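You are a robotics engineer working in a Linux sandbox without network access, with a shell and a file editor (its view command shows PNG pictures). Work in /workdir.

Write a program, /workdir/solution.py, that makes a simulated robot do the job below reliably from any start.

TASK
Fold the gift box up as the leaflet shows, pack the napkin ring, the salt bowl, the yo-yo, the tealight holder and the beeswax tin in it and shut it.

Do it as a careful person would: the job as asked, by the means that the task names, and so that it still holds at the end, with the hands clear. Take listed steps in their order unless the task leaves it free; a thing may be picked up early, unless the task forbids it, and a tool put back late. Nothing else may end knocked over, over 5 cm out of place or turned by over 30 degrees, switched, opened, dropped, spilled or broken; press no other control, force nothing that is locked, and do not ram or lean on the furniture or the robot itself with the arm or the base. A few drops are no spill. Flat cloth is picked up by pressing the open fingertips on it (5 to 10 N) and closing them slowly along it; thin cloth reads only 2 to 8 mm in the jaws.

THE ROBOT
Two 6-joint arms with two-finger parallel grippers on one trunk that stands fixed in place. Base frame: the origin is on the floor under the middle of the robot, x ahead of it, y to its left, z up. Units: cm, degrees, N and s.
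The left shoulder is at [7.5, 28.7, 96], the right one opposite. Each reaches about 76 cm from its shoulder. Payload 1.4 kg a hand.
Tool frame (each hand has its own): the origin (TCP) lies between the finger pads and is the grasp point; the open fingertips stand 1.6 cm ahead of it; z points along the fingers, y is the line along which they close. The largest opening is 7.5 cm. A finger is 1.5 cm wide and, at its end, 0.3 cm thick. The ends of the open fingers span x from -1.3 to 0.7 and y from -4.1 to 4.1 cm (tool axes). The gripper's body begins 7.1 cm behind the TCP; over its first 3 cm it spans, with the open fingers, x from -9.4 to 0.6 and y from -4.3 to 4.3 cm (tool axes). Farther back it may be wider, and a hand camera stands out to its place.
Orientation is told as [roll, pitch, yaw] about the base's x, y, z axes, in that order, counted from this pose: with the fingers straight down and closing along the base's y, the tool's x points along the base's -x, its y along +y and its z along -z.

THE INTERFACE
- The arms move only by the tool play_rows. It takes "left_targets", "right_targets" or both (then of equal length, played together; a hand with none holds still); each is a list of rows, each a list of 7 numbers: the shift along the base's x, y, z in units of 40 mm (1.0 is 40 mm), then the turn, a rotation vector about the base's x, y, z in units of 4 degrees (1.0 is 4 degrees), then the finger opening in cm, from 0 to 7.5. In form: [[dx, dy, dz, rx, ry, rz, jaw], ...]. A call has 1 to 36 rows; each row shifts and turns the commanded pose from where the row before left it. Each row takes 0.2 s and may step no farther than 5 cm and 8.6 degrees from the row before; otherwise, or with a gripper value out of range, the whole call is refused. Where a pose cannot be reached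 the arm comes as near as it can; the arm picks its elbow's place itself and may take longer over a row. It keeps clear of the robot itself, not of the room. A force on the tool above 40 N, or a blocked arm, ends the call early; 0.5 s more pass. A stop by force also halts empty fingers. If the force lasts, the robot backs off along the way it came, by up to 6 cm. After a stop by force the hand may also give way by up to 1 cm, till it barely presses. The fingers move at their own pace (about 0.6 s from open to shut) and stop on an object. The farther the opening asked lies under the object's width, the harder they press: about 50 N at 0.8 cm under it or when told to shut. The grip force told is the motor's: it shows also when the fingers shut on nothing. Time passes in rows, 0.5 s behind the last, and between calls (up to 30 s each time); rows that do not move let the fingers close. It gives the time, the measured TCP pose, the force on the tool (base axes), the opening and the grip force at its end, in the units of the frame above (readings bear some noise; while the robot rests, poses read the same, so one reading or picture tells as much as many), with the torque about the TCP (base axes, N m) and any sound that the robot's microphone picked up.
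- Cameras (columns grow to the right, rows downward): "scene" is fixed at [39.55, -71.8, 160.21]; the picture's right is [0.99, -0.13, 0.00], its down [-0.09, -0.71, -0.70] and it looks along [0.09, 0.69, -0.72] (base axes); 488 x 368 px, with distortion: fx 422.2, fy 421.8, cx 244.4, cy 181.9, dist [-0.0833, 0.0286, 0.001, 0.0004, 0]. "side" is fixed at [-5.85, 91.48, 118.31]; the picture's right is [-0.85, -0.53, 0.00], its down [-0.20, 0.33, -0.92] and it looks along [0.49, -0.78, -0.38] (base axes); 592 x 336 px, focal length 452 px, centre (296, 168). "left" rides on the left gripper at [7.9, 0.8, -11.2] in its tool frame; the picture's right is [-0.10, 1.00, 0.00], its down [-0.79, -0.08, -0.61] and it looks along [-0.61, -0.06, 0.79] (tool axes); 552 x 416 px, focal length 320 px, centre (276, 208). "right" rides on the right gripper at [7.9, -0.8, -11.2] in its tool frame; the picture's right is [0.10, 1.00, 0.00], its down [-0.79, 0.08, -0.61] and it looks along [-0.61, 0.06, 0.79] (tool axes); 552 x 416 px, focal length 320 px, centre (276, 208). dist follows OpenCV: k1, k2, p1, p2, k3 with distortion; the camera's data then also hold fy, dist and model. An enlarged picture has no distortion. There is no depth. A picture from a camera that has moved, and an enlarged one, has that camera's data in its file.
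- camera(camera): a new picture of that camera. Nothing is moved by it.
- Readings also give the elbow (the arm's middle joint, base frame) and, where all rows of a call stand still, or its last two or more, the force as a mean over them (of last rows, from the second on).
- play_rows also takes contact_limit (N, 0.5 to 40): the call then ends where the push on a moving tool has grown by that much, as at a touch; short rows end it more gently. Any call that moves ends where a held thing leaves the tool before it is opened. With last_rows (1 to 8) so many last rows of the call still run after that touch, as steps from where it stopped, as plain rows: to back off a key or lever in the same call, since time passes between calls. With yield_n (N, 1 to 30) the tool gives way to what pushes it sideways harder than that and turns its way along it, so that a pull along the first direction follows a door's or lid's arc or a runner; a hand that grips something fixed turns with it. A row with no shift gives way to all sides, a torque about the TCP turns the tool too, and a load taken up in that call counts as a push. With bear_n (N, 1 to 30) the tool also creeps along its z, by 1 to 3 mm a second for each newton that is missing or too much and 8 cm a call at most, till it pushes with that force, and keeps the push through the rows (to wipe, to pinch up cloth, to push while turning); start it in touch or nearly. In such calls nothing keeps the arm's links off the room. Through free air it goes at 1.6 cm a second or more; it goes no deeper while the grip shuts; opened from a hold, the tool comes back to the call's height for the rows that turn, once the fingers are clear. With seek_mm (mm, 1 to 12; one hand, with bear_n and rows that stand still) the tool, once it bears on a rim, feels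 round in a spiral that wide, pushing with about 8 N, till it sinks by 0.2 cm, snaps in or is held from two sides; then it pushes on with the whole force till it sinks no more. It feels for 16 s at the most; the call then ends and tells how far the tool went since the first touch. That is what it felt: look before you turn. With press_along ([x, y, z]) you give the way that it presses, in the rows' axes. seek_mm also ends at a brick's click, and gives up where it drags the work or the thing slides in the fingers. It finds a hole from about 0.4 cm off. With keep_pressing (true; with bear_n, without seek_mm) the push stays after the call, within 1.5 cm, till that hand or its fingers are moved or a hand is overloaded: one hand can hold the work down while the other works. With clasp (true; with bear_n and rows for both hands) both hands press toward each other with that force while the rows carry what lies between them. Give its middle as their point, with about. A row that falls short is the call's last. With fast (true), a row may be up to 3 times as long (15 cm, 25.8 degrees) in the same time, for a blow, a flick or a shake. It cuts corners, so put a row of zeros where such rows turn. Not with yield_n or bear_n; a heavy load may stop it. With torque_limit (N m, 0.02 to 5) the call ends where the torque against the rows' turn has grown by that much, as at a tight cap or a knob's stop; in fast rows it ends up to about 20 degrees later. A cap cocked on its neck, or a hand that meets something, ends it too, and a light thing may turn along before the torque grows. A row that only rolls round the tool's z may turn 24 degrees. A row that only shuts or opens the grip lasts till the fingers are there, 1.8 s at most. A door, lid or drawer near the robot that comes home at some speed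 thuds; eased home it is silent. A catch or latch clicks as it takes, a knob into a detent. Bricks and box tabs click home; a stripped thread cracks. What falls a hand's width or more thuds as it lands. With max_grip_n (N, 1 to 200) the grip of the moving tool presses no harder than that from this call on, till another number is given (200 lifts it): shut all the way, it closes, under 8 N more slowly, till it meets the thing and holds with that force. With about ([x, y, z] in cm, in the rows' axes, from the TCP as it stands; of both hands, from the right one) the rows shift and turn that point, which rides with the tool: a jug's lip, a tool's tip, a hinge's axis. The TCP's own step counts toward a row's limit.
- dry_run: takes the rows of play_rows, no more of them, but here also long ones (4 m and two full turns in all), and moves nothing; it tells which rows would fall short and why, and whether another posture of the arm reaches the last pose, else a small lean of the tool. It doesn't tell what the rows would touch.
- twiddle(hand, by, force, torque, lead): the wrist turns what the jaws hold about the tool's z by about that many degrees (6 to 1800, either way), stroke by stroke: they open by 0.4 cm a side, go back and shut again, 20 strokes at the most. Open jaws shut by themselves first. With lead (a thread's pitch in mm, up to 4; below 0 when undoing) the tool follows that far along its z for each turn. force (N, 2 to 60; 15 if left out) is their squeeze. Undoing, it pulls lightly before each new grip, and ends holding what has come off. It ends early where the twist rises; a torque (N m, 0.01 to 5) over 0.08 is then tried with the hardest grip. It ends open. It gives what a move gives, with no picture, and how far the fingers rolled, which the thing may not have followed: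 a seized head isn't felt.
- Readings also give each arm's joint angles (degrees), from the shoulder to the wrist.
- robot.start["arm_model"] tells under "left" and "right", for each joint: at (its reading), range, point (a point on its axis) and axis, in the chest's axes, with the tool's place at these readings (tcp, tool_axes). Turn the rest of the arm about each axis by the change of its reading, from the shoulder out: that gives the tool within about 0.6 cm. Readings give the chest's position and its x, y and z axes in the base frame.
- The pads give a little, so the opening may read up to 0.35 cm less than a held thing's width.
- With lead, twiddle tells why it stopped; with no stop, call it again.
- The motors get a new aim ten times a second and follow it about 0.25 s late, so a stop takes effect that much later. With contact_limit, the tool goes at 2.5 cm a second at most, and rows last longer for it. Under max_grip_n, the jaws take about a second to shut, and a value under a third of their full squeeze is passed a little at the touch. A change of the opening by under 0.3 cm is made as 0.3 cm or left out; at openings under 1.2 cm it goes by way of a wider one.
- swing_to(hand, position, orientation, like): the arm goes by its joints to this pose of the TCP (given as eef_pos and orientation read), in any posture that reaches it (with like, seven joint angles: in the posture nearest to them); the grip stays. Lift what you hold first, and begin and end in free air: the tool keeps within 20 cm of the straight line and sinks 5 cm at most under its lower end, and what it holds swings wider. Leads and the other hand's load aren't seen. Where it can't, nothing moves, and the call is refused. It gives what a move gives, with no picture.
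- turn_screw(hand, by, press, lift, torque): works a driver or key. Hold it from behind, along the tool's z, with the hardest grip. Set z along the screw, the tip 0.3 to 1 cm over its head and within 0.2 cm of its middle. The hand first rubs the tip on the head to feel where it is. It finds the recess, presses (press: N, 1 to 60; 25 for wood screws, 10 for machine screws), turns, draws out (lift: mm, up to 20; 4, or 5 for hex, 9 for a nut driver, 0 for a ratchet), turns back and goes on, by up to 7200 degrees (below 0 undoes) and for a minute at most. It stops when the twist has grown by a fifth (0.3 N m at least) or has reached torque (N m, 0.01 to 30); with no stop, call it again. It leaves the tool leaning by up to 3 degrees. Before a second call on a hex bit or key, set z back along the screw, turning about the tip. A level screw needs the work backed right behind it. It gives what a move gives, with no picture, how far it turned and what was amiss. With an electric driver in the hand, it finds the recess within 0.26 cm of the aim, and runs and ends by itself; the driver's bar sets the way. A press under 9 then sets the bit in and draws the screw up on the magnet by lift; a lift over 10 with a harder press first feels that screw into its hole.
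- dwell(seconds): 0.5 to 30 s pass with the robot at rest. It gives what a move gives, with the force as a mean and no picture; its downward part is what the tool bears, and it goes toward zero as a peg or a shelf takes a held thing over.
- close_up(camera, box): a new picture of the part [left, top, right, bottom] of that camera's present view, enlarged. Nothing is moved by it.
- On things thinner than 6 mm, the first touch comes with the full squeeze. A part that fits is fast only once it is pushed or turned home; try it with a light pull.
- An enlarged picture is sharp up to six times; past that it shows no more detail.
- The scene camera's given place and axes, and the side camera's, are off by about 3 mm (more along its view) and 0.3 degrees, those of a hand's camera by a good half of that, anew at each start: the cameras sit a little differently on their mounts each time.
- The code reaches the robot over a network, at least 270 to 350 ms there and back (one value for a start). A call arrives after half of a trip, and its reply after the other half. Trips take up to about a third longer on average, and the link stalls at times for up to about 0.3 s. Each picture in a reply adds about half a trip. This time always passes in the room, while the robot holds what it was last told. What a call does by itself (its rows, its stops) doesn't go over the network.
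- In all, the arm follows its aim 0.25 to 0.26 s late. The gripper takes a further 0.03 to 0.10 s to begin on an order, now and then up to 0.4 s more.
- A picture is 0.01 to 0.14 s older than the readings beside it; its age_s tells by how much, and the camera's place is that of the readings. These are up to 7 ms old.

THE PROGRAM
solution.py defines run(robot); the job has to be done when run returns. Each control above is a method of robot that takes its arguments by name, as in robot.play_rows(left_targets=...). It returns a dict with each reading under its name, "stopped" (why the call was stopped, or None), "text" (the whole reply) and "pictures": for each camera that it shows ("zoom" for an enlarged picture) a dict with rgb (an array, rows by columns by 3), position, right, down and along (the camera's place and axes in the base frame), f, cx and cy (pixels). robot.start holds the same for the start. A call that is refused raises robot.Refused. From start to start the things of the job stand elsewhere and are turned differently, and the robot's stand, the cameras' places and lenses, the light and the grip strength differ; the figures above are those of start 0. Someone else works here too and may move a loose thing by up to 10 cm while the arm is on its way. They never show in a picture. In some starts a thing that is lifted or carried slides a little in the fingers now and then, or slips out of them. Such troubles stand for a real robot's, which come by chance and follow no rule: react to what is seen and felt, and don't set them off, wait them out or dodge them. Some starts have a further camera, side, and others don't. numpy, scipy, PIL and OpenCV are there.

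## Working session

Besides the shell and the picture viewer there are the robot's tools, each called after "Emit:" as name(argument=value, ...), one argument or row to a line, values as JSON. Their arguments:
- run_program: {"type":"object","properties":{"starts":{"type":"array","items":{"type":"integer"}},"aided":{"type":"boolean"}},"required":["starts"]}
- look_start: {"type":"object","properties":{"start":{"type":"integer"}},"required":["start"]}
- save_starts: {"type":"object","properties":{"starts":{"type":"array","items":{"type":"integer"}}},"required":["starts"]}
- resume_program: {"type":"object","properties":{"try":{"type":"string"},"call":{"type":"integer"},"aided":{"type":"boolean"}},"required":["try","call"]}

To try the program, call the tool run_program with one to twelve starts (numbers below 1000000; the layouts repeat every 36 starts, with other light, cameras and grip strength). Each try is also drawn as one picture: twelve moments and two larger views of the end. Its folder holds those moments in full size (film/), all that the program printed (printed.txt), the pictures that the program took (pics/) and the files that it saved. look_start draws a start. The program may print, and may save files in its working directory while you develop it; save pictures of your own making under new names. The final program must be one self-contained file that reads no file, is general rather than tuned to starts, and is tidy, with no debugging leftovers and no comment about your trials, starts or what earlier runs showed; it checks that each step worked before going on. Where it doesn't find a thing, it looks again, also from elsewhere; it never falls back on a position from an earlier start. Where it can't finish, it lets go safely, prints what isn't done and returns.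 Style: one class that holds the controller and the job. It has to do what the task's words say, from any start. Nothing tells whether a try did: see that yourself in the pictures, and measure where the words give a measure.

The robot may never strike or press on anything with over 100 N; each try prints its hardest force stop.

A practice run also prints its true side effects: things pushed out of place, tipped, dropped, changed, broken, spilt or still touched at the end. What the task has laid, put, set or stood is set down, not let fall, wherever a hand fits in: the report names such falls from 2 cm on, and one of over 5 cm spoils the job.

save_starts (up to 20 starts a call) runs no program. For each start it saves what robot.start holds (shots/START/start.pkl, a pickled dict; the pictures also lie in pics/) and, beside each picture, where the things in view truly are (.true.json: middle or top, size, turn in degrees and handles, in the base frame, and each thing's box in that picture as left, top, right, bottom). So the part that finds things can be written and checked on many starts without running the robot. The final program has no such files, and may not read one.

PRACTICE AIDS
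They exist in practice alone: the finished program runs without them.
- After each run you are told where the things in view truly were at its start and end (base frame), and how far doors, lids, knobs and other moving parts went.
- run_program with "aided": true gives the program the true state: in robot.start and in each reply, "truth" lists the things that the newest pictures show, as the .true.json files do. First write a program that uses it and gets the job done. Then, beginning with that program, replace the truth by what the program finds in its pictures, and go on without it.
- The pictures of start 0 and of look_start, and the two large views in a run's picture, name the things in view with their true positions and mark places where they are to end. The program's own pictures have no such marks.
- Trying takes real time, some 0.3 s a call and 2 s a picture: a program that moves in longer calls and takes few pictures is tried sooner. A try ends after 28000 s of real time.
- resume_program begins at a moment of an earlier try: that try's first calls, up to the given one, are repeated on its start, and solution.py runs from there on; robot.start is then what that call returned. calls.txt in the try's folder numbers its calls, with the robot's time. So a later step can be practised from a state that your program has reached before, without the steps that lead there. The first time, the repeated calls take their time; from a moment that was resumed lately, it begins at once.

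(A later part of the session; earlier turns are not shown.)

```bash
cd /workdir; tail -15 src/1_geometry.py; head -12 src/3_control.py; cat src/4_seeing.py src/5_gifts.py
```

```text
                        looks=(0.38, 0.35, -0.13, 23), vary=(0.09, 0.08, 0.2, 9)),
    'tealight holder': dict(width=5.4, square=True,
                            hull=np.array(list(itertools.product((-2.7, 2.7), (-2.7, 2.7), (0, 2.4)))),
                            looks=(0.04, 0.13, 0.55, 41), vary=(0.05, 0.1, 0.18, 6)),
    'salt bowl': dict(width=5.25, hull=turned((1.9, 0), (2.55, 1.2), (2.65, 2.3)),
                      looks=(0.2, 0.4, 0.1, 33), vary=(0.05, 0.08, 0.2, 6)),
    'yo-yo': dict(width=5.2, hull=turned((2.1, 0), (2.6, 0.4), (2.6, 2), (2.1, 2.4)),
                  looks=(0.65, 0.18, -0.08, 31), vary=(0.14, 0.08, 0.2, 7)),
    'beeswax tin': dict(width=5.0, hull=turned((2.45, 2)),
                        looks=(0.03, 0.45, 0.7, 21), vary=(0.07, 0.33, 0.25, 5))}


def unlikeness(looks, name):
    """Under about 3 where a thing of these looks may be this gift."""
    return norm((looks - GIFTS[name]['looks']) / GIFTS[name]['vary'])

Key = dict


class GiftBoxJob:
    """The controller of both arms, and the job.

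    A hand moves from key to key. A key may give, in self.frame: at or by (where the tip is to be),
    R (the tool's axes) and push (a force to bear with); also tip (x on the fingertip, and which
    finger: -1, 1, or 0 for midway), width (the opening) and squeeze (how far under it the jaws are
    sent); and its pace: speed (cm a row), turn (degrees a row) and rows (the least number).
    """
    # -------------------------------------------------------------------------------- seeing

    def own_fingers(self, view, hand, width):
        """The pixels of a hand's camera that its own gripper hides."""
        solids = [[(x, y, -7) for x in (1.2, -10) for y in (-6, 6)] + [(-10, y, -16) for y in (-6, 6)]]
        for g in (1, -1):
            solids.append([(x, g * (width / 2 + y), z)
                           for z, back, thick in ((1.6, -0.7, 0.3), (-3, -4.5, 1.9), (-7, -9.4, 2.6))
                           for x in (0.6, back) for y in (0, thick)])
        return grown(draw(view, [apply(inv(MOUNT[hand]), solid) for solid in solids]), 11)

    def make_view(self, camera, picture):
        rgb, f = picture['rgb'], picture['f']
        centre = np.array((picture['cx'], picture['cy'])) - 0.5
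        if 'dist' in picture:
            lens, plain = (np.array([(f, 0, centre[0]), (0, fy, centre[1]), (0, 0, 1)])
                           for fy in (picture.get('fy', f), f))
            rgb = cv2.undistort(rgb, lens, np.array(picture['dist'], float), None, plain)
        view = dict(camera=camera, rgb=cv2.GaussianBlur(rgb.astype(np.float32), (0, 0), 0.7), f=f,
                    centre=centre, pose=pose(axes(picture['along'], picture['down']), picture['position']))
        blocks = apply(inv(view['pose']), BASE_PLATE)
        hidden = draw(view, blocks[blocks[..., 2].min(1) > 1])
        if camera in HANDS:
            view['angles'] = self.angles(camera)
            view['pose'] = true_camera(camera, view['angles'], self.error[camera])
            hidden[self.own_fingers(view, camera, self.opening(camera))] = 1
        for hand in set(HANDS) - {camera}:
            ends = capsules(hand, joints(hand, self.place_of(hand))[0], self.opening(hand))
            beads = apply(inv(view['pose']), np.linspace(*ends, 12)).reshape(-1, 3)
            for bead, radius in zip(beads, np.tile(RADIUS + 1.8, 12)):
                if bead[2] > 0.3 * norm(bead):
                    cv2.circle(hidden, pixels(view, bead).astype(int), int(f * radius / bead[2]), 1, -1)
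        view['clear'] = (hidden == 0).astype(np.float32)
        colours = self.colours.get(camera) or table_and_card(view)
        if colours:
            view['table'], view['tan'] = colours
            warmth = np.array((1, 0, -view['table'][0] / view['table'][2]), np.float32)
            view['card'] = np.clip(2.5 * (view['rgb'] @ warmth) / (view['tan'] @ warmth) - 0.4, 0, 1)
        return view

    def shot(self, camera):
        """A new view, taken once the soft arms have stopped swaying."""
        self.wait(1.2)
        return self.make_view(camera, self.robot.camera(camera=camera)['pictures'][camera])

    def viewpoints(self, hand, points, toward, distance, scatter=0.25):
        """Free postures that show the points from about this way and distance, and their merits."""
        random = np.random.default_rng(1)
        count, middle = 5000, points.mean(0)
        way = unit(unit(toward) + random.normal(size=(count, 3)) * scatter)
        away = distance * random.uniform(0.75, 1.3, (count, 1))
        cameras = pose(axes(way, random.normal(size=(count, 3))) @ rx(random.uniform(-22, -8, count))
                       @ ry(random.uniform(-15, 15, count)), middle - way * away)
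        q, margin = joints(hand, cameras @ inv(MOUNT[hand]))
        kept = np.flatnonzero((margin > 9) & (abs(q[:, 4] - 90) < 60))[:250]
        if len(kept):
            gaps = self.clearance(hand, q[kept], self.aim[hand]['width'], self.obstacles())
            kept = kept[(gaps > (3, 7, 3, 4)).all(1)]
        if not len(kept):
            if scatter > 0.9:
                raise RuntimeError(f'the {hand} hand finds no place to look from')
            return self.viewpoints(hand, points, toward, distance * 1.15, scatter + 0.2)
        clear = (~self.own_fingers(HAND_LENS, hand, self.aim[hand]['width'])).astype(np.float32)
        clear[:12] = clear[:, :12] = clear[:, -12:] = 0
        shown = sample(clear, pixels(HAND_LENS, apply(inv(cameras[kept])[:, None], points))) > 0.9
        other = OTHER[hand]
        a, b = capsules(other, self.angles(other), self.opening(other))
        eyes = cameras[kept, None, None, :3, 3]
        shown &= (segment_gap(eyes, points[:, None], a, b) > RADIUS + 1.5).all(-1)
        merit = shown.mean(1) - 0.6 * norm(way[kept] - unit(toward)) ** 2 - 0.2 * away[kept, 0] / distance
        return q[kept], merit

    def view_of(self, hand, points, toward=(0, 0, -1), distance=35):
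        """Goes to a good place near by from which to see the points, and takes a picture."""
        q, merit = self.viewpoints(hand, points, toward, distance)
        self.take_posture(hand, q[np.argmax(merit - abs(q - self.angles(hand)).max(1) / 600)])
        return self.shot(hand)

    def find_blank(self):
        """Finds the flat blank, roughly, in the pictures of all cameras."""
        for attempt in range(2):
            views = [self.shot(camera) for camera in self.robot.start['pictures']]
            views = [view for view in views if 'card' in view]
            box = search_box(views, {}, range(-180, 180, 3)) if views else None
            for view in sorted(views, key=lambda view: view['camera'] in HANDS):
                slack = 3 if view['camera'] in HANDS else 0.1
                fit = fit_box([view], box, {}, (3, 3, slack, slack, slack, 6))
                if fit.share > 0.6:
                    self.box = on_table(*fit.box[:2, 3], yaw_of(fit.box))
                    return
            for hand in HANDS:
                self.take_posture(hand, (15 + 15 * attempt, -5, 75, 78, 90, 0))
        raise RuntimeError("the box's blank is nowhere to be seen")

    def solve_errors(self, sightings, first):
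        """Fits both arms' calibration and the blank's place to the sightings; gives the misfit."""
        def split(x):
            return dict(zip(HANDS, USUAL_ERROR + ERROR_SPREAD * x[3:].reshape(2, -1)))

        def blank(x):
            return first @ pose(rz(x[2]), (x[0], x[1], 0))

        def misfit(x):
            gaps = []
            for hand, error in split(x).items():
                if sightings[hand]:
                    q, seen, weight = map(np.array, zip(*sightings[hand]))
                    off = offset(inv(true_camera(hand, q, error) @ seen) @ blank(x))
                    gaps.append(4 * (weight @ off[..., None]).ravel())
            return np.r_[np.concatenate(gaps), x]

        result = least_squares(misfit, np.zeros(3 + 2 * len(USUAL_ERROR)), method='lm', ftol=1e-3)
        self.error, self.box = split(result.x), blank(result.x)
        for hand in HANDS:
            self.aim[hand]['pose'] = true_tool(hand, self.posture[hand], self.error[hand])
        return norm(result.fun[:-len(result.x)].reshape(-1, 6)) / 4

    def calibrate(self):
        """Learns where the hands and the table's edge truly are, by looking at the blank from many postures."""
        self.find_blank()
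        sightings, first, views = {hand: [] for hand in HANDS}, self.box, []
        for hand in HANDS:
            self.park(OTHER[hand])
            self.move(hand, Key(width=0, squeeze=0))
            outline = apply(self.box, CORNERS[(CORNERS[:, 1] < 20) & (CORNERS[:, 2] == 0)][::2])
            q, merit = self.viewpoints(hand, outline, (0, 0, -1), 36, 0.45)
            q = q[np.argsort(-merit)[:max(len(q) * 2 // 3, 12)]]
            chosen = [0]
            while len(chosen) < 11:
                chosen.append(np.argmax(norm((q[:, None] - q[chosen]) * (1, 1, 1, 1, 1, 0.6)).min(1)))
            here = q[0]
            while chosen:
                chosen.sort(key=lambda i: abs(q[i] - here).max())
                here = q[chosen.pop(0)]
                self.take_posture(hand, here)
                views.append(view := self.shot(hand))
                if 'card' not in view:
                    continue
                fit = fit_box([view], self.box, {}, (8, 8, 8, 15, 15, 15))
                if fit.share > 0.6:
                    self.colours[hand] = view['table'], view['tan']
                    sightings[hand].append((view['angles'], inv(view['pose']) @ fit.box, fit.weight))
                    misfits = self.solve_errors(sightings, first)[-len(sightings[hand]):]
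                    if misfits.max() > 2.5 and len(misfits) > 3:
                        del sightings[hand][np.argmax(misfits)]
                        self.solve_errors(sightings, first)
            if len(sightings[hand]) < 8:
                raise RuntimeError(f"the {hand} hand's pictures of the blank don't agree")
        for view in views:
            view['pose'] = true_camera(view['camera'], view['angles'], self.error[view['camera']])
        self.edge = near_edge(views, map(self.box_pixels, views))

    def box_pixels(self, view):
        return grown(draw_box(view, self.box @ panel_poses(self.folds)), 4)

    def scan(self, hand, xs, ys):
        """Views, one after the other, of what has not been seen yet of this part of the table."""
        unseen = np.array(list(itertools.product(range(*xs, 4), range(*ys, 4), [TABLE])))
        self.park(OTHER[hand])
        self.move(hand, Key(width=0, squeeze=0))
        while len(unseen) > 2:
            patch = max(norm(unseen[:, None] - unseen) < 21, key=sum)
            view = self.view_of(hand, unseen[patch], ((unseen[patch, 0].mean() - 30) / 45, 0, -1), 42)
            yield view
            clear = cv2.erode(view['clear'], np.ones((51, 51)), borderValue=0)
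            seen = sample(clear, pixels(view, apply(inv(view['pose']), unseen[None])))[0] > 0.5
            unseen = unseen[~seen if seen.any() else ~patch]

    def identify(self, views):
        """Picks the gifts that are not packed yet out of the views; tells whether all are there."""
        names, groups = [name for name in GIFTS if name not in self.packed], []
        for view in views:
            for xy, looks in spot_things(view, self.box_pixels(view)):
                group = next((g for g in groups if norm(g[0][0] - xy) < 3), None)
                if group is None:
                    groups.append(group := [])
                group.append((xy, looks, view))
        misfit = np.array([[np.percentile([unlikeness(g[1], name) for g in group], 30)
                            for group in groups] for name in names])
        self.gifts = {name: place for name, place in self.gifts.items() if name in self.packed}
        for i, j in zip(*linear_sum_assignment(misfit + [1 / len(group) for group in groups])):
            if misfit[i, j] < 3:
                xy, _, view = min(groups[j], key=lambda g: norm(g[2]['pose'][:2, 3] - g[0]))
                self.gifts[names[i]] = fit_gift(view, self.box_pixels(view), names[i], xy)
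        return len(self.gifts) == len(GIFTS)

    def find_gifts(self):
        """Looks the table over, and then the box's floor, until all the gifts are found."""
        views = []
        for part in (('right', (20, 73), (-42, 15)), ('left', (18, 75), (-2, 50)),
                     ('right', (18, 71), (-52, 5))):
            for view in self.scan(*part):
                views.append(view)
                if self.identify(views):
                    return
        self.find_inside([name for name in GIFTS if name not in self.gifts])
        if len(self.gifts) < len(GIFTS):
            raise RuntimeError('not found: ' + ', '.join(set(GIFTS) - set(self.gifts)))

    def find_inside(self, names):
        """Looks for these gifts on the box's floor, and forgets those that aren't there."""
        self.park('left')
        self.move('right', Key(width=0, squeeze=0))
        view = self.view_of('right', apply(self.box, turned((4, 0), (9, 0), (13, WALL))))
        was = self.box
        self.believe(self.measure(view, was, {}), 0.8)
        self.gifts.update({name: self.box @ inv(was) @ self.gifts[name] for name in self.packed})
        for name in names:
            self.gifts[name] = fit_rim(view, self.box, name, self.gifts)
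            if self.gifts[name] is None:
                del self.gifts[name]

    def in_box(self, name):
        """A gift's place in the box's frame."""
        return (inv(self.box) @ self.gifts[name])[:2, 3]

    def survey(self):
        """Finds the gifts, the bare table, and the leaflet and the wall behind the work."""
        views = [*self.scan('right', (20, 73), (-42, 15)), *self.scan('left', (46, 75), (14, 59))]
        if not self.identify(views):
            self.find_gifts()
        plans = [from_above(view, not_table(view) * ~self.box_pixels(view)) for view in views]
        seen = sum(shown for _, shown in plans)
        taken = sum(things * shown for things, shown in plans) > 0.6 * seen
        for place in self.gifts.values():
            taken[norm(GRID - place[:2, 3]) < 5.5] = False
        self.bare = (seen > 0) & ~taken & (GRID[..., 0] > self.edge)
        behind = ndimage.binary_opening(ndimage.binary_closing(taken, iterations=2), iterations=3)
        behind = behind & (GRID[..., 0] > 42) | (GRID[..., 0] > 90)
        foot = [GRID[np.argmax(behind[:, j]), j] for j in range(0, GRID.shape[1], 4)]
        self.backdrop = np.array([(x + 0.3 * up, y, TABLE + up)
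                                  for x, y in foot if -30 < y < 64 for up in range(0, 31, 3)])

    def look(self, hand, free=(), of=('floor', 'left side', 'right side', 'front', 'back'),
             toward=(0, 0, -1), distance=36):
        """Measures the box's place, and the free folds within their ranges, with one hand's camera."""
        shown = np.isin(CORNER_PANEL, [INDEX[name] for name in (*of, *free)])
        points = apply(self.box @ panel_poses(self.folds)[CORNER_PANEL], CORNERS)[shown][::2]
        fits = []
        for attempt, enough in enumerate((0.8, 0.7, 0.6)):
            view = self.view_of(hand, points, self.box[:3, :3] @ toward, distance + 7 * attempt)
            fits.append(self.measure(view, self.box, free))
            if fits[-1].share < 0.8 and self.level():
                elsewhere = search_box([view], self.folds, yaw_of(self.box) + np.arange(-39, 40, 3))
                fits.append(self.measure(view, elsewhere, free))
            if self.believe(max(fits, key=lambda fit: fit.share), enough):
                return
        raise RuntimeError("the box doesn't look as it should")

    def look_among(self, hand, shapes, toward=(0, 0.1, -1)):
        """Finds out which of these sets of folds the box has, and measures its place."""
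        view = self.view_of(hand, apply(self.box, turned((15, 0), (10, 8))), self.box[:3, :3] @ toward, 38)
        self.folds.update(max(shapes, key=lambda s: fit_box([view], self.box, {**self.folds, **s}, ON_TABLE).cover))
        if not self.believe(self.measure(view, self.box, {}), 0.8):
            self.look(hand)

    def level(self):
        return self.box[2, 2] > cos(3)

    def measure(self, view, box, free):
        """Fits the box to a view, leaving out the gifts, and freeing the folds that seem amiss."""
        gifts = [apply(inv(view['pose']) @ place, turned((3.6, 0), (3.6, 2.4))) for place in self.gifts.values()]
        view = {**view, 'clear': view['clear'] * (draw(view, gifts) == 0)}
        spread = ON_TABLE if self.level() else (2, 2, 1.5, 5, 5, 6)
        fit = fit_box([view], box, self.folds, spread, free)
        doubted = {name: (0, 100) for name in fit.amiss if name in self.folds and 'ear' not in name}
        if doubted:
            other = fit_box([view], fit.box, self.folds, spread, {**dict(free), **doubted})
            fit = other if other.share > fit.share + 0.05 else fit
        return fit

    def believe(self, fit, enough):
        """Takes a fit over if enough of its outline matches; tells whether it does."""
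        if fit.share > enough:
            self.frame = self.box = on_table(*fit.box[:2, 3], yaw_of(fit.box)) if self.level() else fit.box
            self.folds.update(fit.folds)
        return fit.share > enough

    # ----------------------------------------------------------------------- handling the gifts

    def room(self, hand, poses, width, points):
        """How much room the arm has at each of these tool poses; below 0 it doesn't fit."""
        q, margin = joints(hand, poses)
        room = np.minimum(margin, self.motor_angles(hand, poses)[1] - 1) / 5
        fits = np.flatnonzero(room > 0)
        for part in np.array_split(fits, len(fits) // 100 + 1) if len(fits) else []:
            body, table, things, _ = self.clearance(hand, q[part], width, points).T
            room[part] = np.min([room[part], body - 1, 10 * table - 2, 3 * things], 0)
        return np.minimum(room, 2.5)

    def plan_grasp(self, hand, name, spots):
        """The best way to take a gift to one of the spots: tool axes, grip height, skew and spot; or None.

        A square gift may be taken a little askew: the jaws turn it as they close.
        """
        place, gift = self.gifts.pop(name), GIFTS[name]
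        points = self.obstacles()
        self.gifts[name] = place
        sides = (range(0, 360, 90), (0, -14, 14)) if 'square' in gift else (range(0, 360, 15), [0])
        azimuth, skew, dip, lean = np.array(list(itertools.product(*sides, range(40, 116, 5), (0, -12, 12)))).T
        R, height = pointing(azimuth, dip, 180) @ rx(lean), 0.6 + abs(lean) / 20
        grips, places = pose(R, np.outer(height, (0, 0, 1)) - TIP * R[:, :, 2]), place @ pose(rz(skew))
        room = np.minimum(self.room(hand, places @ grips, 7.5, points),
                          self.room(hand, places @ pose(R, (0, 0, 4) - (5 + TIP) * R[:, :, 2]), 7.5, points))
        cost = abs(dip - 78) / 40 + abs(lean) / 10 + abs(skew) / 7
        best, choice = -np.inf, None
        for i in sorted(np.flatnonzero(room > 0), key=lambda i: cost[i] - room[i])[:150]:
            if room[i] - cost[i] <= best:
                break
            there = np.minimum(self.room(hand, spots @ grips[i], gift['width'] + 0.6, points), room[i])
            wrist = abs(joints(hand, spots @ grips[i])[0] - joints(hand, places[i] @ grips[i])[0])[:, 5]
            merit = np.where((there > 0) & (wrist < 120), there - cost[i] - wrist / 300, -np.inf)
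            for j in np.argsort(-merit)[:3]:
                if merit[j] > best:
                    path = np.r_[self.carry_path(hand, places[i], spots[j]), [spots[j] @ pose(p=(0, 0, 7))]]
                    if self.room(hand, path @ grips[i], gift['width'], points).min() > 0:
                        best, choice = merit[j], (R[i], height[i], skew[i], spots[j])
        return choice

    def check_gift(self, view, name):
        """Tells from a close view whether the gift still stands where it was taken to be."""
        was, ignored = self.gifts[name], self.box_pixels(view)
        near = [xy for xy, looks in spot_things(view, ignored)
                if norm(xy - was[:2, 3]) < 3.5 and unlikeness(looks, name) < 4.5]
        if near:
            self.gifts[name] = fit_gift(view, ignored, name, near[0])
        elif abs(self.in_box(name)).max() > 8:
            self.find_gifts()
        moved = inv(was) @ self.gifts[name]
        turn = (yaw_of(moved) + 45) % 90 - 45 if 'square' in GIFTS[name] else 0
        self.gifts[name] = was @ pose(rz(turn), moved[:3, 3])
        return norm(moved[:3, 3]) < 1.2 and abs(turn) < 10

    def holds(self, hand, name):
        return abs(self.opening(hand) + 0.1 - GIFTS[name]['width']) < 0.55

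    def transfer(self, hand, name, R, height, skew, spot):
        """Takes a gift to the spot; tells whether it did."""
        width = GIFTS[name]['width']

        def get_ready():
            self.park(OTHER[hand])
            self.frame = self.gifts[name] @ pose(rz(skew))
            self.move(hand, Key(width=7.5, squeeze=0, tip=(0, 0)))
            return self.frame

        place, above = get_ready(), Key(R=R, at=(0, 0, 4) - 5 * R[:, 2])
        if R[2, 2] < -sin(58):
            self.travel(hand, above)
            view = self.shot(hand)
        else:
            view = self.view_of(hand, apply(place, turned((5, 0))), distance=26)
        if not self.check_gift(view, name):
            return False
        place = get_ready()
        self.travel(hand, above)
        self.move(hand, Key(R=R, at=(0, 0, 3.6)), Key(at=(0, 0, height), speed=0.6))
        self.carrier = hand
        self.move(hand, Key(width=width, squeeze=1.3, rows=3), hold=3, max_grip_n=25)
        if self.holds(hand, name):
            path = inv(place) @ self.carry_path(hand, place, spot) @ pose(R, (0, 0, height))
            self.move(hand, Key(by=(0, 0, 2), speed=1), *[Key(R=M[:3, :3], at=M[:3, 3]) for M in path])
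        if self.holds(hand, name):
            self.frame = spot
            self.move(hand, Key(at=(0, 0, height + 1.2), speed=1), Key(at=(0, 0, height), speed=0.3))
        arrived, self.carrier = self.holds(hand, name), None
        self.move(hand, Key(width=max(width, self.opening(hand)) + 0.7, squeeze=0, rows=3),
                  Key(rows=2), Key(by=(0, 0, 3), speed=1), Key(by=(0, 0, 4)))
        if arrived:
            self.gifts[name] = spot
        return arrived

    def carry_path(self, hand, here, there):
        """Poses that swing a gift round the shoulder between two places, over the gifts and the walls."""
        (x0, y0, z0), (x1, y1, z1) = here[:3, 3] - SHOULDER[hand], there[:3, 3] - SHOULDER[hand]
        sweep = atan2(y1, x1) - atan2(y0, x0)
        twist = sweep + (yaw_of(there @ inv(here)) - sweep + 180) % 360 - 180
        t = np.linspace(0, 1, int(max(np.hypot(x1 - x0, y1 - y0) / 1.7, abs(twist) / 5.5)) + 2)
        out = np.linspace((np.hypot(x0, y0), 0, z0 + 3.4), (np.hypot(x1, y1), 0, z1 + 3.4), len(t))
        at = apply(pose(rz(atan2(y0, x0) + t * sweep), SHOULDER[hand]), out)
        if self.folds:
            at[:, 2] += np.interp(abs(apply(inv(self.box), at)[:, :2]).max(1), (15, 19), (3.6, 0))
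        return pose(rz(t * twist) @ here[:3, :3], at)

    def make_room(self):
        """Sets aside the gifts that lie where the box is to pass, or too far off to pack.

        What only the left hand can reach, it sets down within reach of the right one.
        """
        needed = {'right': cKDTree(self.workspace()[:, :2]), 'left': cKDTree(box_points(self.box, self.folds)[:, :2])}
        cells = GRID[::2, ::2].reshape(-1, 2)
        margin = (CELL * ndimage.distance_transform_edt(self.bare))[::2, ::2].ravel()
        cells = cells[(margin > 4) & (cKDTree(self.backdrop[:, :2]).query(cells)[0] > 7) & (cells[:, 1] < 0)
                      & (abs(norm(cells - SHOULDER['right'][:2]) - 41.5) < 15.5)]

        def in_the_way(name):
            xy = self.gifts[name][:2, 3]
            return needed['right'].query(xy)[0] < 4.5 or not 24 < norm(xy - SHOULDER['right'][:2]) < 59

        def choices():
            for hand, name in itertools.product(HANDS[::-1], filter(in_the_way, self.gifts)):
                if (hand, name) in moved:
                    continue
                others = np.array([place[:2, 3] for other, place in self.gifts.items() if other != name])
                free = cells[(cKDTree(others).query(cells)[0] > 8.3) & (needed[hand].query(cells)[0] > 5.5)]
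                for x, y in sorted(free, key=lambda xy: norm((xy - (48, -12)) * (0.6, 1)))[:60:12]:
                    choice = self.plan_grasp(hand, name, on_table(x, y, np.arange(0, 360, 15)))
                    if choice:
                        yield hand, name, *choice

        moved = set()
        for _ in range(14):
            choice = next(choices(), None)
            if not choice:
                return
            if self.transfer(*choice):
                moved.add(choice[:2])
```

```bash
cd /workdir; cat src/7_lid.py src/8_job.py src/9_run.py; cat dev/harness.py dev/g2.py dev/g3.py
```

```text
    # ---------------------------------------------------------------------------- folding the lid

    def panel(self, name, **folds):
        return panel_poses({**self.folds, **folds})[INDEX[name]]

    def bring_tray(self, *goal):
        """Takes the tray by its front wall to a station, and keeps hold of it."""
        self.park('left')
        if not self.tray_held:
            self.box = on_table(*self.box[:2, 3], yaw_of(self.box))
            self.look('right')
            if self.ease('right', [self.front_key(0.35, 8, 0, 0)]) < -0.5:
                self.slide_box(self.bench(-1))
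                self.park('left')
            self.above_front()
            self.grip_front(0.8)
            self.tray_held = True
        now = (*apply(self.box, (0, -9.8, 0))[:2], yaw_of(self.box), atan2(*self.box[2, 1:3]))
        self.frame = np.eye(4)
        self.move('right', Key(push=(0, 0, -1)), *[self.tray_key(station(*at)) for at in np.linspace(now, goal, 9)[1:]],
                  Key(push=(0, 0, -6)))
        self.frame = self.box = station(*goal)

    @staticmethod
    def tray_key(box):
        return Key(R=box[:3, :3] @ rz(90) @ upright(1), at=apply(box, (0, -9.3, 0.8)), speed=1, turn=3)

    def best_station(self, keys, *ranges):
        """The station, out of these ranges, at which the left arm has most room for the keys."""
        def merit(place):
            self.frame = self.box = station(*place)
            return min(self.ease('left', keys), self.ease('right', [self.tray_key(np.eye(4))]), 3) - place[3] / 60

        box = self.box
        best = max(itertools.product(*ranges), key=merit)
        self.frame = self.box = box
        return best

    def look_at_lid(self, name, toward):
        self.move('left', Key(width=5, squeeze=0, tip=(0, 0)))
        self.look('left', {'back': (15, 50), name: (0, 110)}, ('lid', 'left wing', 'right wing', 'flap'), toward, 30)
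        return self.folds[name]

    def bend_keys(self, name, R, at, out, top):
        """Keys that lead the jaws onto a panel's faces, round its crease, and back and off."""
        def key(angle, shift=0, **more):
            M = self.panel(name, **{name: angle})
            return Key(R=M[:3, :3] @ R, at=apply(M, np.add(at, shift)), **more)

        now = self.folds.get(name, 0)
        return ([key(now, out, width=5, squeeze=0, tip=(0, 0)), key(now), Key(width=0, rows=4)],
                [*map(key, np.linspace(now, top, 28))],
                [*map(key, np.linspace(top, 0.6 * top, 11)), Key(width=2.5, rows=2), key(0.6 * top, out)])

    def bend(self, name, onto, around, off):
        self.travel('left', onto[0])
        self.move('left', *onto[1:], hold=3, max_grip_n=40)
        self.check_grip('left', name)
        self.move('left', *around, hold=28)
        self.move('left', *off)

    def pinch_keys(self, g, gap):
        """Keys that lead the jaws round the lid's edge and a standing wing, shut them, and lead them off."""
        lid = self.panel('lid')
        R = axes((-g * sin(14 - 6 * g), -cos(14 - 6 * g), 0), (0, 0, -g))

        def key(inward, y, z, roll, width, squeeze=0, **pace):
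            return Key(R=lid[:3, :3] @ ry(g * roll) @ R, at=apply(lid, (g * (8.7 - inward), y, z)),
                       tip=(0.6, g), width=width, squeeze=squeeze, **pace)

        return ([key(2.5, 38.5, -1.5, 10, 7.5), key(2.5, 29, -1.3, 10, 7.5), key(4.7, 29, -0.1, 45, 7.5)],
                [key(4.8, 29, 0, roll, width, width - gap, turn=3)
                 for roll, width in ((45, 6.6), (32, 5.1), (20, 3.6), (8, 2.2), (-3, gap + 0.1))],
                [key(4.6, 29, 0, 5, 3.5), key(4, 29, -1, 15, 7.5), key(3, 29, -1, 15, 7.5), key(3, 39, -1, 15, 7.5)])

    def pinch_wing(self, g, gap):
        """Pinches a standing wing nearly flat onto the lid; tells whether the jaws got that far."""
        onto, shut, off = self.pinch_keys(g, gap)
        self.travel('left', onto[0])
        self.move('left', *onto[1:], shut[0], Key(rows=4), *shut[1:3], max_grip_n=14)
        self.move('left', *shut[3:], hold=30, max_grip_n=28 if self.opening('left') < 4.6 else 14)
        flat = self.opening('left') < 2.1
        self.move('left', *off)
        return flat

    def fold_wing(self, g):
        """Bends a wing up, then pinches it until it stays past the square."""
        wing, pinches = f'{FLANK[g]} wing', 0

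        def bending():
            return self.bend_keys(wing, axes((0, -1, 0), (0, 0, -g)), (11.1 * g, 29.3, 0.15), (0, 5.5, 0), 143)

        keys = sum(bending(), [])[::3] + sum(self.pinch_keys(g, 1.6), [])
        self.bring_tray(*self.best_station(keys, (43, 41), (-9, -6), (36, 28, 20), range(8, 39, 6)))
        for _ in range(6):
            angle = self.look_at_lid(wing, (0, -0.8, -1))
            if angle > 91.5 - pinches or pinches > 2:
                return
            if angle < 72:
                self.bend(wing, *bending())
            else:
                pinches += self.pinch_wing(g, 1.5 - 0.25 * pinches)
            self.folds[wing] = 84
        raise RuntimeError(f'the {wing} springs back')

    def fold_flap(self):
        """Bends the flap well past the square."""
        def bending():
            return self.bend_keys('flap', axes((sin(40), -cos(40), 0), (0, 0, -1)), (3, 34.5, 0.15), (-2, 4.5, 0), 120)

        self.bring_tray(*self.best_station(sum(bending(), [])[::3], (41, 43), (-6, -9), (0, 6), (0, 6, 12)))
        for _ in range(3):
            if self.look_at_lid('flap', (0.6, 0, -1)) > 60:
                return
            self.bend('flap', *bending())
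            self.folds['flap'] = 70
        raise RuntimeError('the flap springs back')

    def lid_key(self, back, lid, dip, gap=0.1, tilt=0, **more):
        """The shut fingers on the lid's outside."""
        M = inv(station(0, 0, 0)) @ station(0, 0, 0, tilt) @ self.panel('lid', back=back, lid=lid)
        return Key(R=pointing(-90, dip, 80), at=apply(M, (0, 27, -gap)), tip=(0, 0), width=0, squeeze=0, **more)

    def crease_lid(self):
        """Pushes the lid up and over for a while, so that it stays high enough to get behind it."""
        tilt = max(55 - self.folds['back'], 12)
        self.bring_tray(*self.last_station(), tilt)
        self.frame = station(*self.last_station())
        self.move('left', Key(width=0, squeeze=0))
        self.travel('left', self.lid_key(self.folds['back'] - 1, 0, 25, 2.5, tilt))
        way = ((55 - tilt, 0, 25, tilt), (44, 2, 25, 11), (54, 8, 30, 0), (63, 16, 40, 0), (72, 28, 45, 0), (80, 38, 45, 0))
        self.move_both({'left': [self.lid_key(*at, tilt=tilt) for *at, tilt in way],
                        'right': [self.tray_key(inv(self.frame) @ station(*self.last_station(), at[3])) for at in way]})
        self.box = self.frame
        self.wait(10)
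        self.move('left', self.lid_key(72, 28, 45), self.lid_key(58, 22, 40), self.lid_key(40, 15, 25), Key(by=(0, 3, -1)))
        self.folds.update(back=40, lid=9)
        self.let_go('right')
        self.park('left')

    # ------------------------------------------------------------------------ packing and shutting

    def pack(self):
        """Sets the gifts on the tray's floor: the ring in the middle and the others round it."""
        self.park('left')
        self.look('right')
        for _ in range(14):
            if len(self.gifts) < len(GIFTS):
                self.find_gifts()
            hand, name, choice = next(self.ways_to_pack(), (None,) * 3)
            if hand:
                if self.transfer(hand, name, *choice):
                    self.packed.add(name)
            elif any(abs(self.in_box(name)).max() > 8 for name in GIFTS):
                raise RuntimeError('a gift is out of reach')
            elif self.check_packing():
                return
        raise RuntimeError('the gifts keep slipping')

    def check_packing(self):
        """Tells whether the gifts lie where they were set down; those that don't are to be packed anew."""
        meant = {name: self.in_box(name) for name in GIFTS if name in self.packed}
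        self.find_inside(meant)
        self.packed = {name for name, xy in meant.items()
                       if name in self.gifts and abs(self.in_box(name) - xy).max() < 1.4}
        return len(self.packed) == len(meant)

    def ways_to_pack(self):
        taken = [self.in_box(name) for name in self.packed]
        for hand, name in itertools.product(HANDS[::-1], GIFTS):
            if name not in self.packed:
                places = [(0, 0.25)] if name == 'napkin ring' else itertools.product((-4.6, 4.6), (4.6, -4.1))
                for x, y in places:
                    if all(norm(other - (x, y)) > 4 for other in taken):
                        turns = np.arange(0, 360, 90 if 'square' in GIFTS[name] else 15)
                        choice = self.plan_grasp(hand, name, self.box @ pose(rz(turns), (x, y, THICKNESS)))
                        if choice:
                            yield hand, name, choice

    @staticmethod
    def tuck_key(y, z, inward=0, upward=0):
        return Key(R=pointing(85, 55, 270), at=(0, y, z), push=(0, inward, upward), tip=(0, 0), width=0,
                   squeeze=0, speed=0.5)

    def swing_lid(self):
        """Pushes the lid over until its wings have entered the tray, which the right hand backs."""
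        back, lid = self.folds['back'], self.folds['lid']
        way = [(45, 12, 25), (58, 18, 35), (72, 22, 45), (85, 28, 45), (90, 40, 45), (90, 50, 45), (90, 60, 45)]
        way = [(max(b, back), max(l, lid), dip if lid < 25 else 45) for b, l, dip in way] + [(90, 70, 45)]
        self.travel('right', self.tuck_key(-15, 5))
        self.move('right', self.tuck_key(-13, 2.5), self.tuck_key(-10.3, 2.5))
        self.move('left', Key(width=0, squeeze=0))
        self.travel('left', self.lid_key(back, lid, way[0][2], 2.5))
        self.move('left', *[self.lid_key(*at, speed=1) for at in way], hold=15)
        self.move('right', self.tuck_key(-13, 2.5), self.tuck_key(-15, 5))
        self.folds.update(back=90, lid=68)

    def leave_lid(self):
        """Takes the left hand back along the lid's arc, so that a lid that isn't home can follow it."""
        self.move('left', Key(push=(0, 0, 0)),
                  *[self.lid_key(90, lid, 45, 2) for lid in np.arange(min(self.folds['lid'], 85), 14, -10)])
        self.park('left')
        self.look_among('right', [dict(back=88, lid=92, flap=88), dict(back=88, lid=75, flap=70),
                                  *[dict(back=45, lid=lid, flap=62) for lid in (20, 38, 56)]], (0.5, 0.2, -1))

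    def tuck_flap(self):
        """Presses the flap in behind the front wall with one hand while the other brings the lid down."""
        _, y, z = apply(self.panel('flap'), (0, 36.97, 0))
        self.travel('right', self.tuck_key(y - 2.5, z - 0.8))
        way = ((70, 0, y, z - 0.9), (70, 0, -9.3, z - 1.2, 2), (70, 0, -7.6, 7, 4, 1), (74, 2, -7.5, 6, 4, 2),
               (77, 5, -7.6, 5.6, 4, 4), (80, 8, -8, 6, 3, 5), (82, 8, -8.7, 6.3, 3, 5))
        self.move_both({'left': [self.lid_key(90, at[0], 45, push=(0, 0, -at[1]), rows=4) for at in way],
                        'right': [self.tuck_key(*at[2:]) for at in way]}, hold=2)
        self.move('right', Key(push=(0, 0, 0), by=(0, -1, 0.5), rows=4), Key(by=(0, -6, 2)))
        self.move('left', self.lid_key(90, 89, 45, speed=0.3, push=(0, 0, -5)), hold=20)
        self.folds.update(back=88, lid=92, flap=88)

    def shut(self):
        """Swings the lid over, tucks the flap in and presses the lid home."""
        self.park('left')
        self.move('right', Key(width=0, squeeze=0))
        self.look('right', {'back': (25, 90), 'lid': (0, 70)}, toward=(0.5, 0, -1))
        astray = norm(offset(inv(station(*self.last_station())) @ self.box) / (3, 3, 1, 1, 1, 8)) > 1
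        if astray and self.folds['back'] + self.folds['lid'] < 115:
            self.bring_tray(*self.last_station(), 0)
            self.let_go('right')
            self.look('right')
        self.swing_lid()
        self.look('right', {'lid': (20, 80)}, toward=(0.3, 0.5, -1))
        if self.folds['lid'] > 58:
            self.tuck_flap()
        self.leave_lid()
        if self.folds['lid'] < 85:
            raise RuntimeError('the lid springs open')

    # ----------------------------------------------------------------------------------- the job

    def steps(self):
        """The steps in the leaflet's order: what is done, how often it may be tried, and the call."""
        yield 'finding the blank', 2, self.calibrate
        yield 'finding the gifts', 2, self.survey
        yield 'making room', 4, self.make_room
        yield 'raising the sides', 10, self.raise_sides
        for g, flank in FLANK.items():
            yield f'creasing the {flank} side', 3, self.crease_side, g
        for (g, flank), (e, end) in itertools.product(reversed(FLANK.items()), END.items()):
            yield f'folding the {flank} {end} ear', 3, self.fold_ear, g, e
        yield 'folding the front wall', 4, self.fold_front
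        yield 'folding the back wall', 3, self.fold_back
        for g, flank in FLANK.items():
            yield f'folding the {flank} wing', 3, self.fold_wing, g
        yield 'folding the flap', 3, self.fold_flap
        yield 'creasing the lid', 3, self.crease_lid
        yield 'packing the gifts', 4, self.pack
        yield 'shutting the lid', 4, self.shut

    def attempt(self, title, tries, step, *arguments):
        """Carries a step out; where it fails, frees the hands and begins again. Tells whether it worked."""
        for _ in range(tries):
            try:
                step(*arguments)
                return True
            except (RuntimeError, self.robot.Refused) as trouble:
                print(f'Trouble in {title}: {trouble}')
                self.free_hands()
                if self.folds and not self.tray_held:
                    with contextlib.suppress(RuntimeError, self.robot.Refused):
                        self.park('right')
                        self.look('left')
        return False

    def work(self):
        undone = list(itertools.dropwhile(lambda step: self.attempt(*step), self.steps()))
        if undone:
            print('Not done: ' + ', '.join(step[0] for step in undone))
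        else:
            print('The box is folded, packed and shut.')


def run(robot):
    GiftBoxJob(robot).work()

import pickle, time, traceback, base64, zlib
np.set_printoptions(precision=2, suppress=True, linewidth=250)
LOG = open('log.txt', 'w')
import builtins
def say(*a): builtins.print(*a, file=LOG, flush=True)
import sys
print = lambda *a: say('PRINT', *a, [f.name for f in traceback.extract_tb(sys.exc_info()[2]) if f.name not in ('g','mb','move','move_both','attempt','play')][-4:], [f.line[:60] for f in traceback.extract_tb(sys.exc_info()[2]) if 'self.move(' in f.line or 'self.travel(' in f.line][:1])
TRUE = {'left front ear':'LFE','right front ear':'RFE','left back ear':'LBE','right back ear':'RBE','left side':'LS','right side':'RS','front wall':'FW','wall top':'WT','inner wall':'IW','back wall':'BW','lid':'LID','left lid wing':'LW','right lid wing':'RW','lid flap':'FL'}
MINE = {**TRUE, 'front':'FW','top':'WT','inner':'IW','back':'BW','left wing':'LW','right wing':'RW','flap':'FL'}
def boxpose(truth):
    d = {t['name']: t for t in truth}; c = np.array(d['gift box']['centre'])
    ref = {'left side':(-9.15,0),'right side':(9.15,0),'front wall':(0,-9.65),'back wall':(0,9.65)}
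    A = [(0,0)]; B = [c[:2]]
    for k, v in ref.items():
        if 'gift box '+k in d: A.append(v); B.append(d['gift box '+k]['pivot'][:2])
    A = np.array(A)@[1,1j]; B = np.array(B)@[1,1j]
    y = np.angle(np.sum((B-B.mean())*np.conj(A-A.mean()))) if len(A) > 2 else np.radians(d['gift box']['yaw']); o = B.mean()-A.mean()*np.exp(1j*y)
    return on_table(o.real, o.imag, np.degrees(y))
class Spy:
    def __init__(s, robot): s.r = robot; s.start = robot.start; s.Refused = robot.Refused; s.n = 0; s.true = {}; s.ang = {}; s.last = robot.start; s.note()
    def note(s):
        s.fresh = set()
        for t in s.last.get('truth') or []:
            s.true[t['name']] = t
            if 'now' in t and t['name'][9:] in TRUE: s.ang[TRUE[t['name'][9:]]] = t['now']; s.fresh.add(TRUE[t['name'][9:]])
    def __getattr__(s, a):
        def call(**k):
            s.n += 1; r = s.last = getattr(s.r, a)(**k); s.note()
            if a == 'swing_to': say('   > resync', k['hand'])
            for l in r.get('text', '').splitlines():
                if not l.startswith(('left_','right_','time_s','chest','truth','left joints','right joints','stops so far','taken')) and 'of its own' not in l: say('   >', s.n, l[:130])
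            return r
        return call
class Dev(GiftBoxJob):
    def __init__(s, robot):
        super().__init__(Spy(robot))
        if STATE:
            d = pickle.loads(zlib.decompress(base64.b64decode(STATE))); s.robot.n = d.pop('calls'); s.edge = 26.0; s.__dict__.update(d)
    def save(s, tag):
        d = {k: v for k, v in s.__dict__.items() if k not in ('robot', 'reply') and not callable(v)}
        pickle.dump(({**d, 'calls': s.robot.n}, {k: v for k, v in s.reply.items() if k != 'pictures'}), open(f'state_{s.robot.n}.pkl', 'wb'))
        say('==', tag, 'call', s.robot.n, 't', round(s.reply['time_s']), 'cpu', round(time.process_time()))
    def make_view(s, camera, picture):
        v = super().make_view(camera, picture)
        pickle.dump({**{k: x for k, x in v.items() if k not in ('rgb', 'card')}, 'raw': cv2.imencode('.png', picture['rgb'])[1], 'clear': np.packbits(v['clear'] > 0), 'box': s.box, 'folds': dict(s.folds), 'gifts': dict(s.gifts), 'truth': s.robot.last.get('truth')}, open(f'view_{s.robot.n:03d}.pkl', 'wb'))
        return v
    def solve_errors(s, *a):
        s.mis = super().solve_errors(*a); return s.mis
    def measure(s, view, box, free):
        s.cam = view['camera'][0]; return super().measure(view, box, free)
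    def view_of(s, *a, **k):
        SHARE[0] = ''; return super().view_of(*a, **k)
    def believe(s, fit, enough):
        ok = super().believe(fit, enough); free = fit.folds
        say(' look', s.robot.n, s.cam, SHARE[0][:-1][-40:], '(%.1f,%.1f,%.0f)' % (*s.box[:2, 3], yaw_of(s.box)), s.boxerr(), ' '.join('%s=%.0f/%.0f' % (MINE[n], s.folds.get(n, 0), s.robot.ang.get(MINE[n], np.nan)) for n in free))
        return ok
    def boxerr(s):
        try: e = offset(inv(boxpose(s.robot.last['truth']))@s.box); return 'err%.1f,%.1f,%.1f' % (e[0], e[1], e[5])
        except Exception: return ''
    def gifterr(s):
        return ' '.join('%s:%.1f,%.1f' % (n[:4], *(p[:2, 3]-s.robot.true[n]['centre'][:2])) + (',%.0f' % ((yaw_of(p)-s.robot.true[n]['yaw']+45) % 90-45) if n[0] == 't' else '') for n, p in s.gifts.items() if n in s.robot.true)
    def state(s, tag='', *hs, only=None):
        out = []; Fi = inv(s.frame)
        for h in hs:
            M = s.place_of(h); k = s.aim[h]
            out.append(f"{h[0]}{apply(Fi@M, s.tip_point(k['tip'], s.opening(h))).round(1)} dR{(Fi[:3,:3]@to_vector(M[:3,:3]@k['pose'][:3,:3].T)).round().astype(int)} w{s.opening(h)} g{s.reply[h+'_gripper_force']:.0f} F{(Fi[:3,:3]@s.reply[h+'_contact_force']).round().astype(int)}")
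        say(tag, s.boxerr(), ' '.join('%s=%.0f' % (k, a) for k, a in sorted(s.robot.ang.items()) if abs(a) > 1.5 and k in s.robot.fresh and (not only or k in only)), *out)
def traced(s,name,only,part=slice(-4,None),watch=True):
    f=getattr(s,name)
    def g(*a,**k):
        m=s.move_both; tr=[]
        def mb(paths,**o):
            m(paths,**o); h=list(paths)[0]; tr.append('/'.join('%.0f'%s.robot.ang[n] if n in s.robot.fresh else '?' for n in only(*a))+'w%.1f'%s.opening(h)+'F%.0f'%norm(np.array(s.reply[h+'_contact_force'])))
        if watch: s.move_both=mb
        try: return f(*a,**k)
        finally:
            s.__dict__.pop('move_both',None); say(name,*[x for x in a if np.size(x)==1],*k.values(),' '.join(tr[part]))
    g.__name__=name
    setattr(s,name,g)
SHARE = ['']
_fit_box = fit_box
def fit_box(*a, **k):
    r = _fit_box(*a, **k); SHARE[0] += '%.2f%s ' % (r.share, ''.join('!' + MINE.get(n, n) for n in r.amiss)); return r
def run(robot):
    try: experiment(robot)
    except Exception as e: say('Error', repr(e)[:150], [(f.name, f.lineno) for f in traceback.extract_tb(e.__traceback__)][2:][-7:])
def zoom(s,tag,at=(0,-8,4),r=14):
    for cam in ('scene',):
        p=s.robot.start['pictures'].get(cam) or s.robot.camera(camera=cam)['pictures'][cam]
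        M=pose(axes(p['along'],p['down']),p['position']); c=apply(inv(M)@s.box,at); u,v=c[:2]/c[2]*p['f']+(p['cx'],p['cy']); k=r*p['f']/c[2]
        z=s.robot.close_up(camera=cam,box=[int(u-k),int(v-k*.7),int(u+k),int(v+k*.7)])['pictures']['zoom']; cv2.imwrite(f'z_{tag}.png',z['rgb'][...,::-1])
    for cam in HANDS: cv2.imwrite(f'z_{tag}_{cam}.png',s.robot.camera(camera=cam)['pictures'][cam]['rgb'][...,::-1])
def fine(s,only,pics=()):
    m=s.move_both; n=[0]
    def mb(paths,**o):
        h=list(paths)[0]; keys=paths[h]
        for i in range(len(keys)):
            m({h:keys[i:i+1]},**{k:v for k,v in o.items() if k!='hold' or i==len(keys)-1}); n[0]+=1
            s.state(' k%d'%n[0],h,only=only)
            if n[0] in pics: zoom(s,'%02d'%n[0])
    s.move_both=mb
_check = GiftBoxJob.check_packing
def check_packing(s):
    ok = _check(s); say(' packed', ok, *['%s(%.1f,%.1f)' % (n[:4], *s.in_box(n)) for n in s.gifts]); return ok
Dev.check_packing = check_packing
def experiment(robot):
    s=Dev(robot); done=getattr(s,'stepno',None) or {2:3,3:4,4:6,5:10,6:11,7:12,8:14,9:15,10:16,11:17}.get(getattr(s,'done',0),0)
    side=lambda g,*a:['LS' if g<0 else 'RS']; fw=lambda *a:['FW','WT','IW']
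    traced(s,'stroke',side,slice(-2,None)); traced(s,'crease_side',side,slice(-5,-3)); traced(s,'slide_box',lambda *a:['LS','RS'],slice(1,2)); traced(s,'draw_nearer',lambda:[],slice(0))
    traced(s,'fold_ear',lambda g,e:['LR'[g>0]+'FB'[e>0]+'E','LR'[g>0]+'S'],slice(5,7)); traced(s,'raise_front',fw,slice(-3,None)); traced(s,'roll_front',fw); traced(s,'sink_tabs',fw); traced(s,'fold_back',lambda:['BW'],slice(-4,-1))
    traced(s,'fold_wing',lambda g:['LR'[g>0]+'W'],slice(-5,-2)); traced(s,'fold_flap',lambda:['FL'],slice(-4,-2)); traced(s,'crease_lid',lambda:['BW','LID'],slice(-4,-2)); traced(s,'shut',lambda:['BW','LID','FL'],slice(-6,None))
    traced(s,'transfer',lambda *a:[],slice(-4,-1))
    for s.stepno,st in list(enumerate(s.steps(),1))[done:]:
        if not s.attempt(*st): say('GAVE UP',st[0]); return
        if s.stepno==1: say('cal',len(s.mis),s.mis.max().round(1),s.boxerr(),'edge',s.edge)
        if s.stepno in (2,17): say('gifts',s.gifterr(),'depth',s.depth())
        s.save(st[0])
    say('DONE',' '.join('%s=%.0f'%x for x in s.robot.ang.items()))
def probe(s,h,R,at):
    s.travel(h,Key(R=R,at=np.add(at,(0,0,8)),tip=(0,0),width=0,squeeze=0)); s.move(h,Key(at=np.add(at,(0,0,1.5))))
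    s.move(h,Key(at=np.add(at,(0,0,-1.2)),speed=0.2)); s.state('probe',h,only=('BW',)); s.move(h,Key(by=(0,0,9)))
def experiment(robot):
    s=Dev(robot); only=('BW','LID','LS')
    s.park('left'); s.look('right'); probe(s,'right',rz(90)@upright(1),(0,-4,0.3)); s.park('right'); s.look('left'); probe(s,'left',upright(1,0,0),(-3,0,0.3))
    def keys(pitch, along, z, step):
            hinge = np.array((0, 9.65, THICKNESS / 2))
            way = [Key(R=upright(1, 0, pitch - tilt), at=hinge + rx(-tilt) @ ((-9.15, along, z) - hinge),
                       tip=(0, 0), push=np.array((0, 0.2, -1)) * np.interp(tilt, (0, 60, 90), (0, 3, 14)))
                   for tilt in range(0, 61, step)]
            return [Key(way[0], at=way[0]['at'] + (0, 0, 8.2-z), width=4, squeeze=0), *way]
    for z in (2.2,0.8):
        s.look('left'); above,*way=keys(36,3,z,10); s.travel('left',above)
        s.move('left', way[0], Key(width=0, rows=3), hold=4, max_grip_n=50)
        for i,k in enumerate(way):
            s.move('left',k); s.state('z%.1f t%d'%(z,10*i),'left',only=only)
            if i in (0,2,4): zoom(s,'%d_%d'%(z,i),(0,5,5),18)
        s.move('left',*way[::-1]); s.let_go('left')
```

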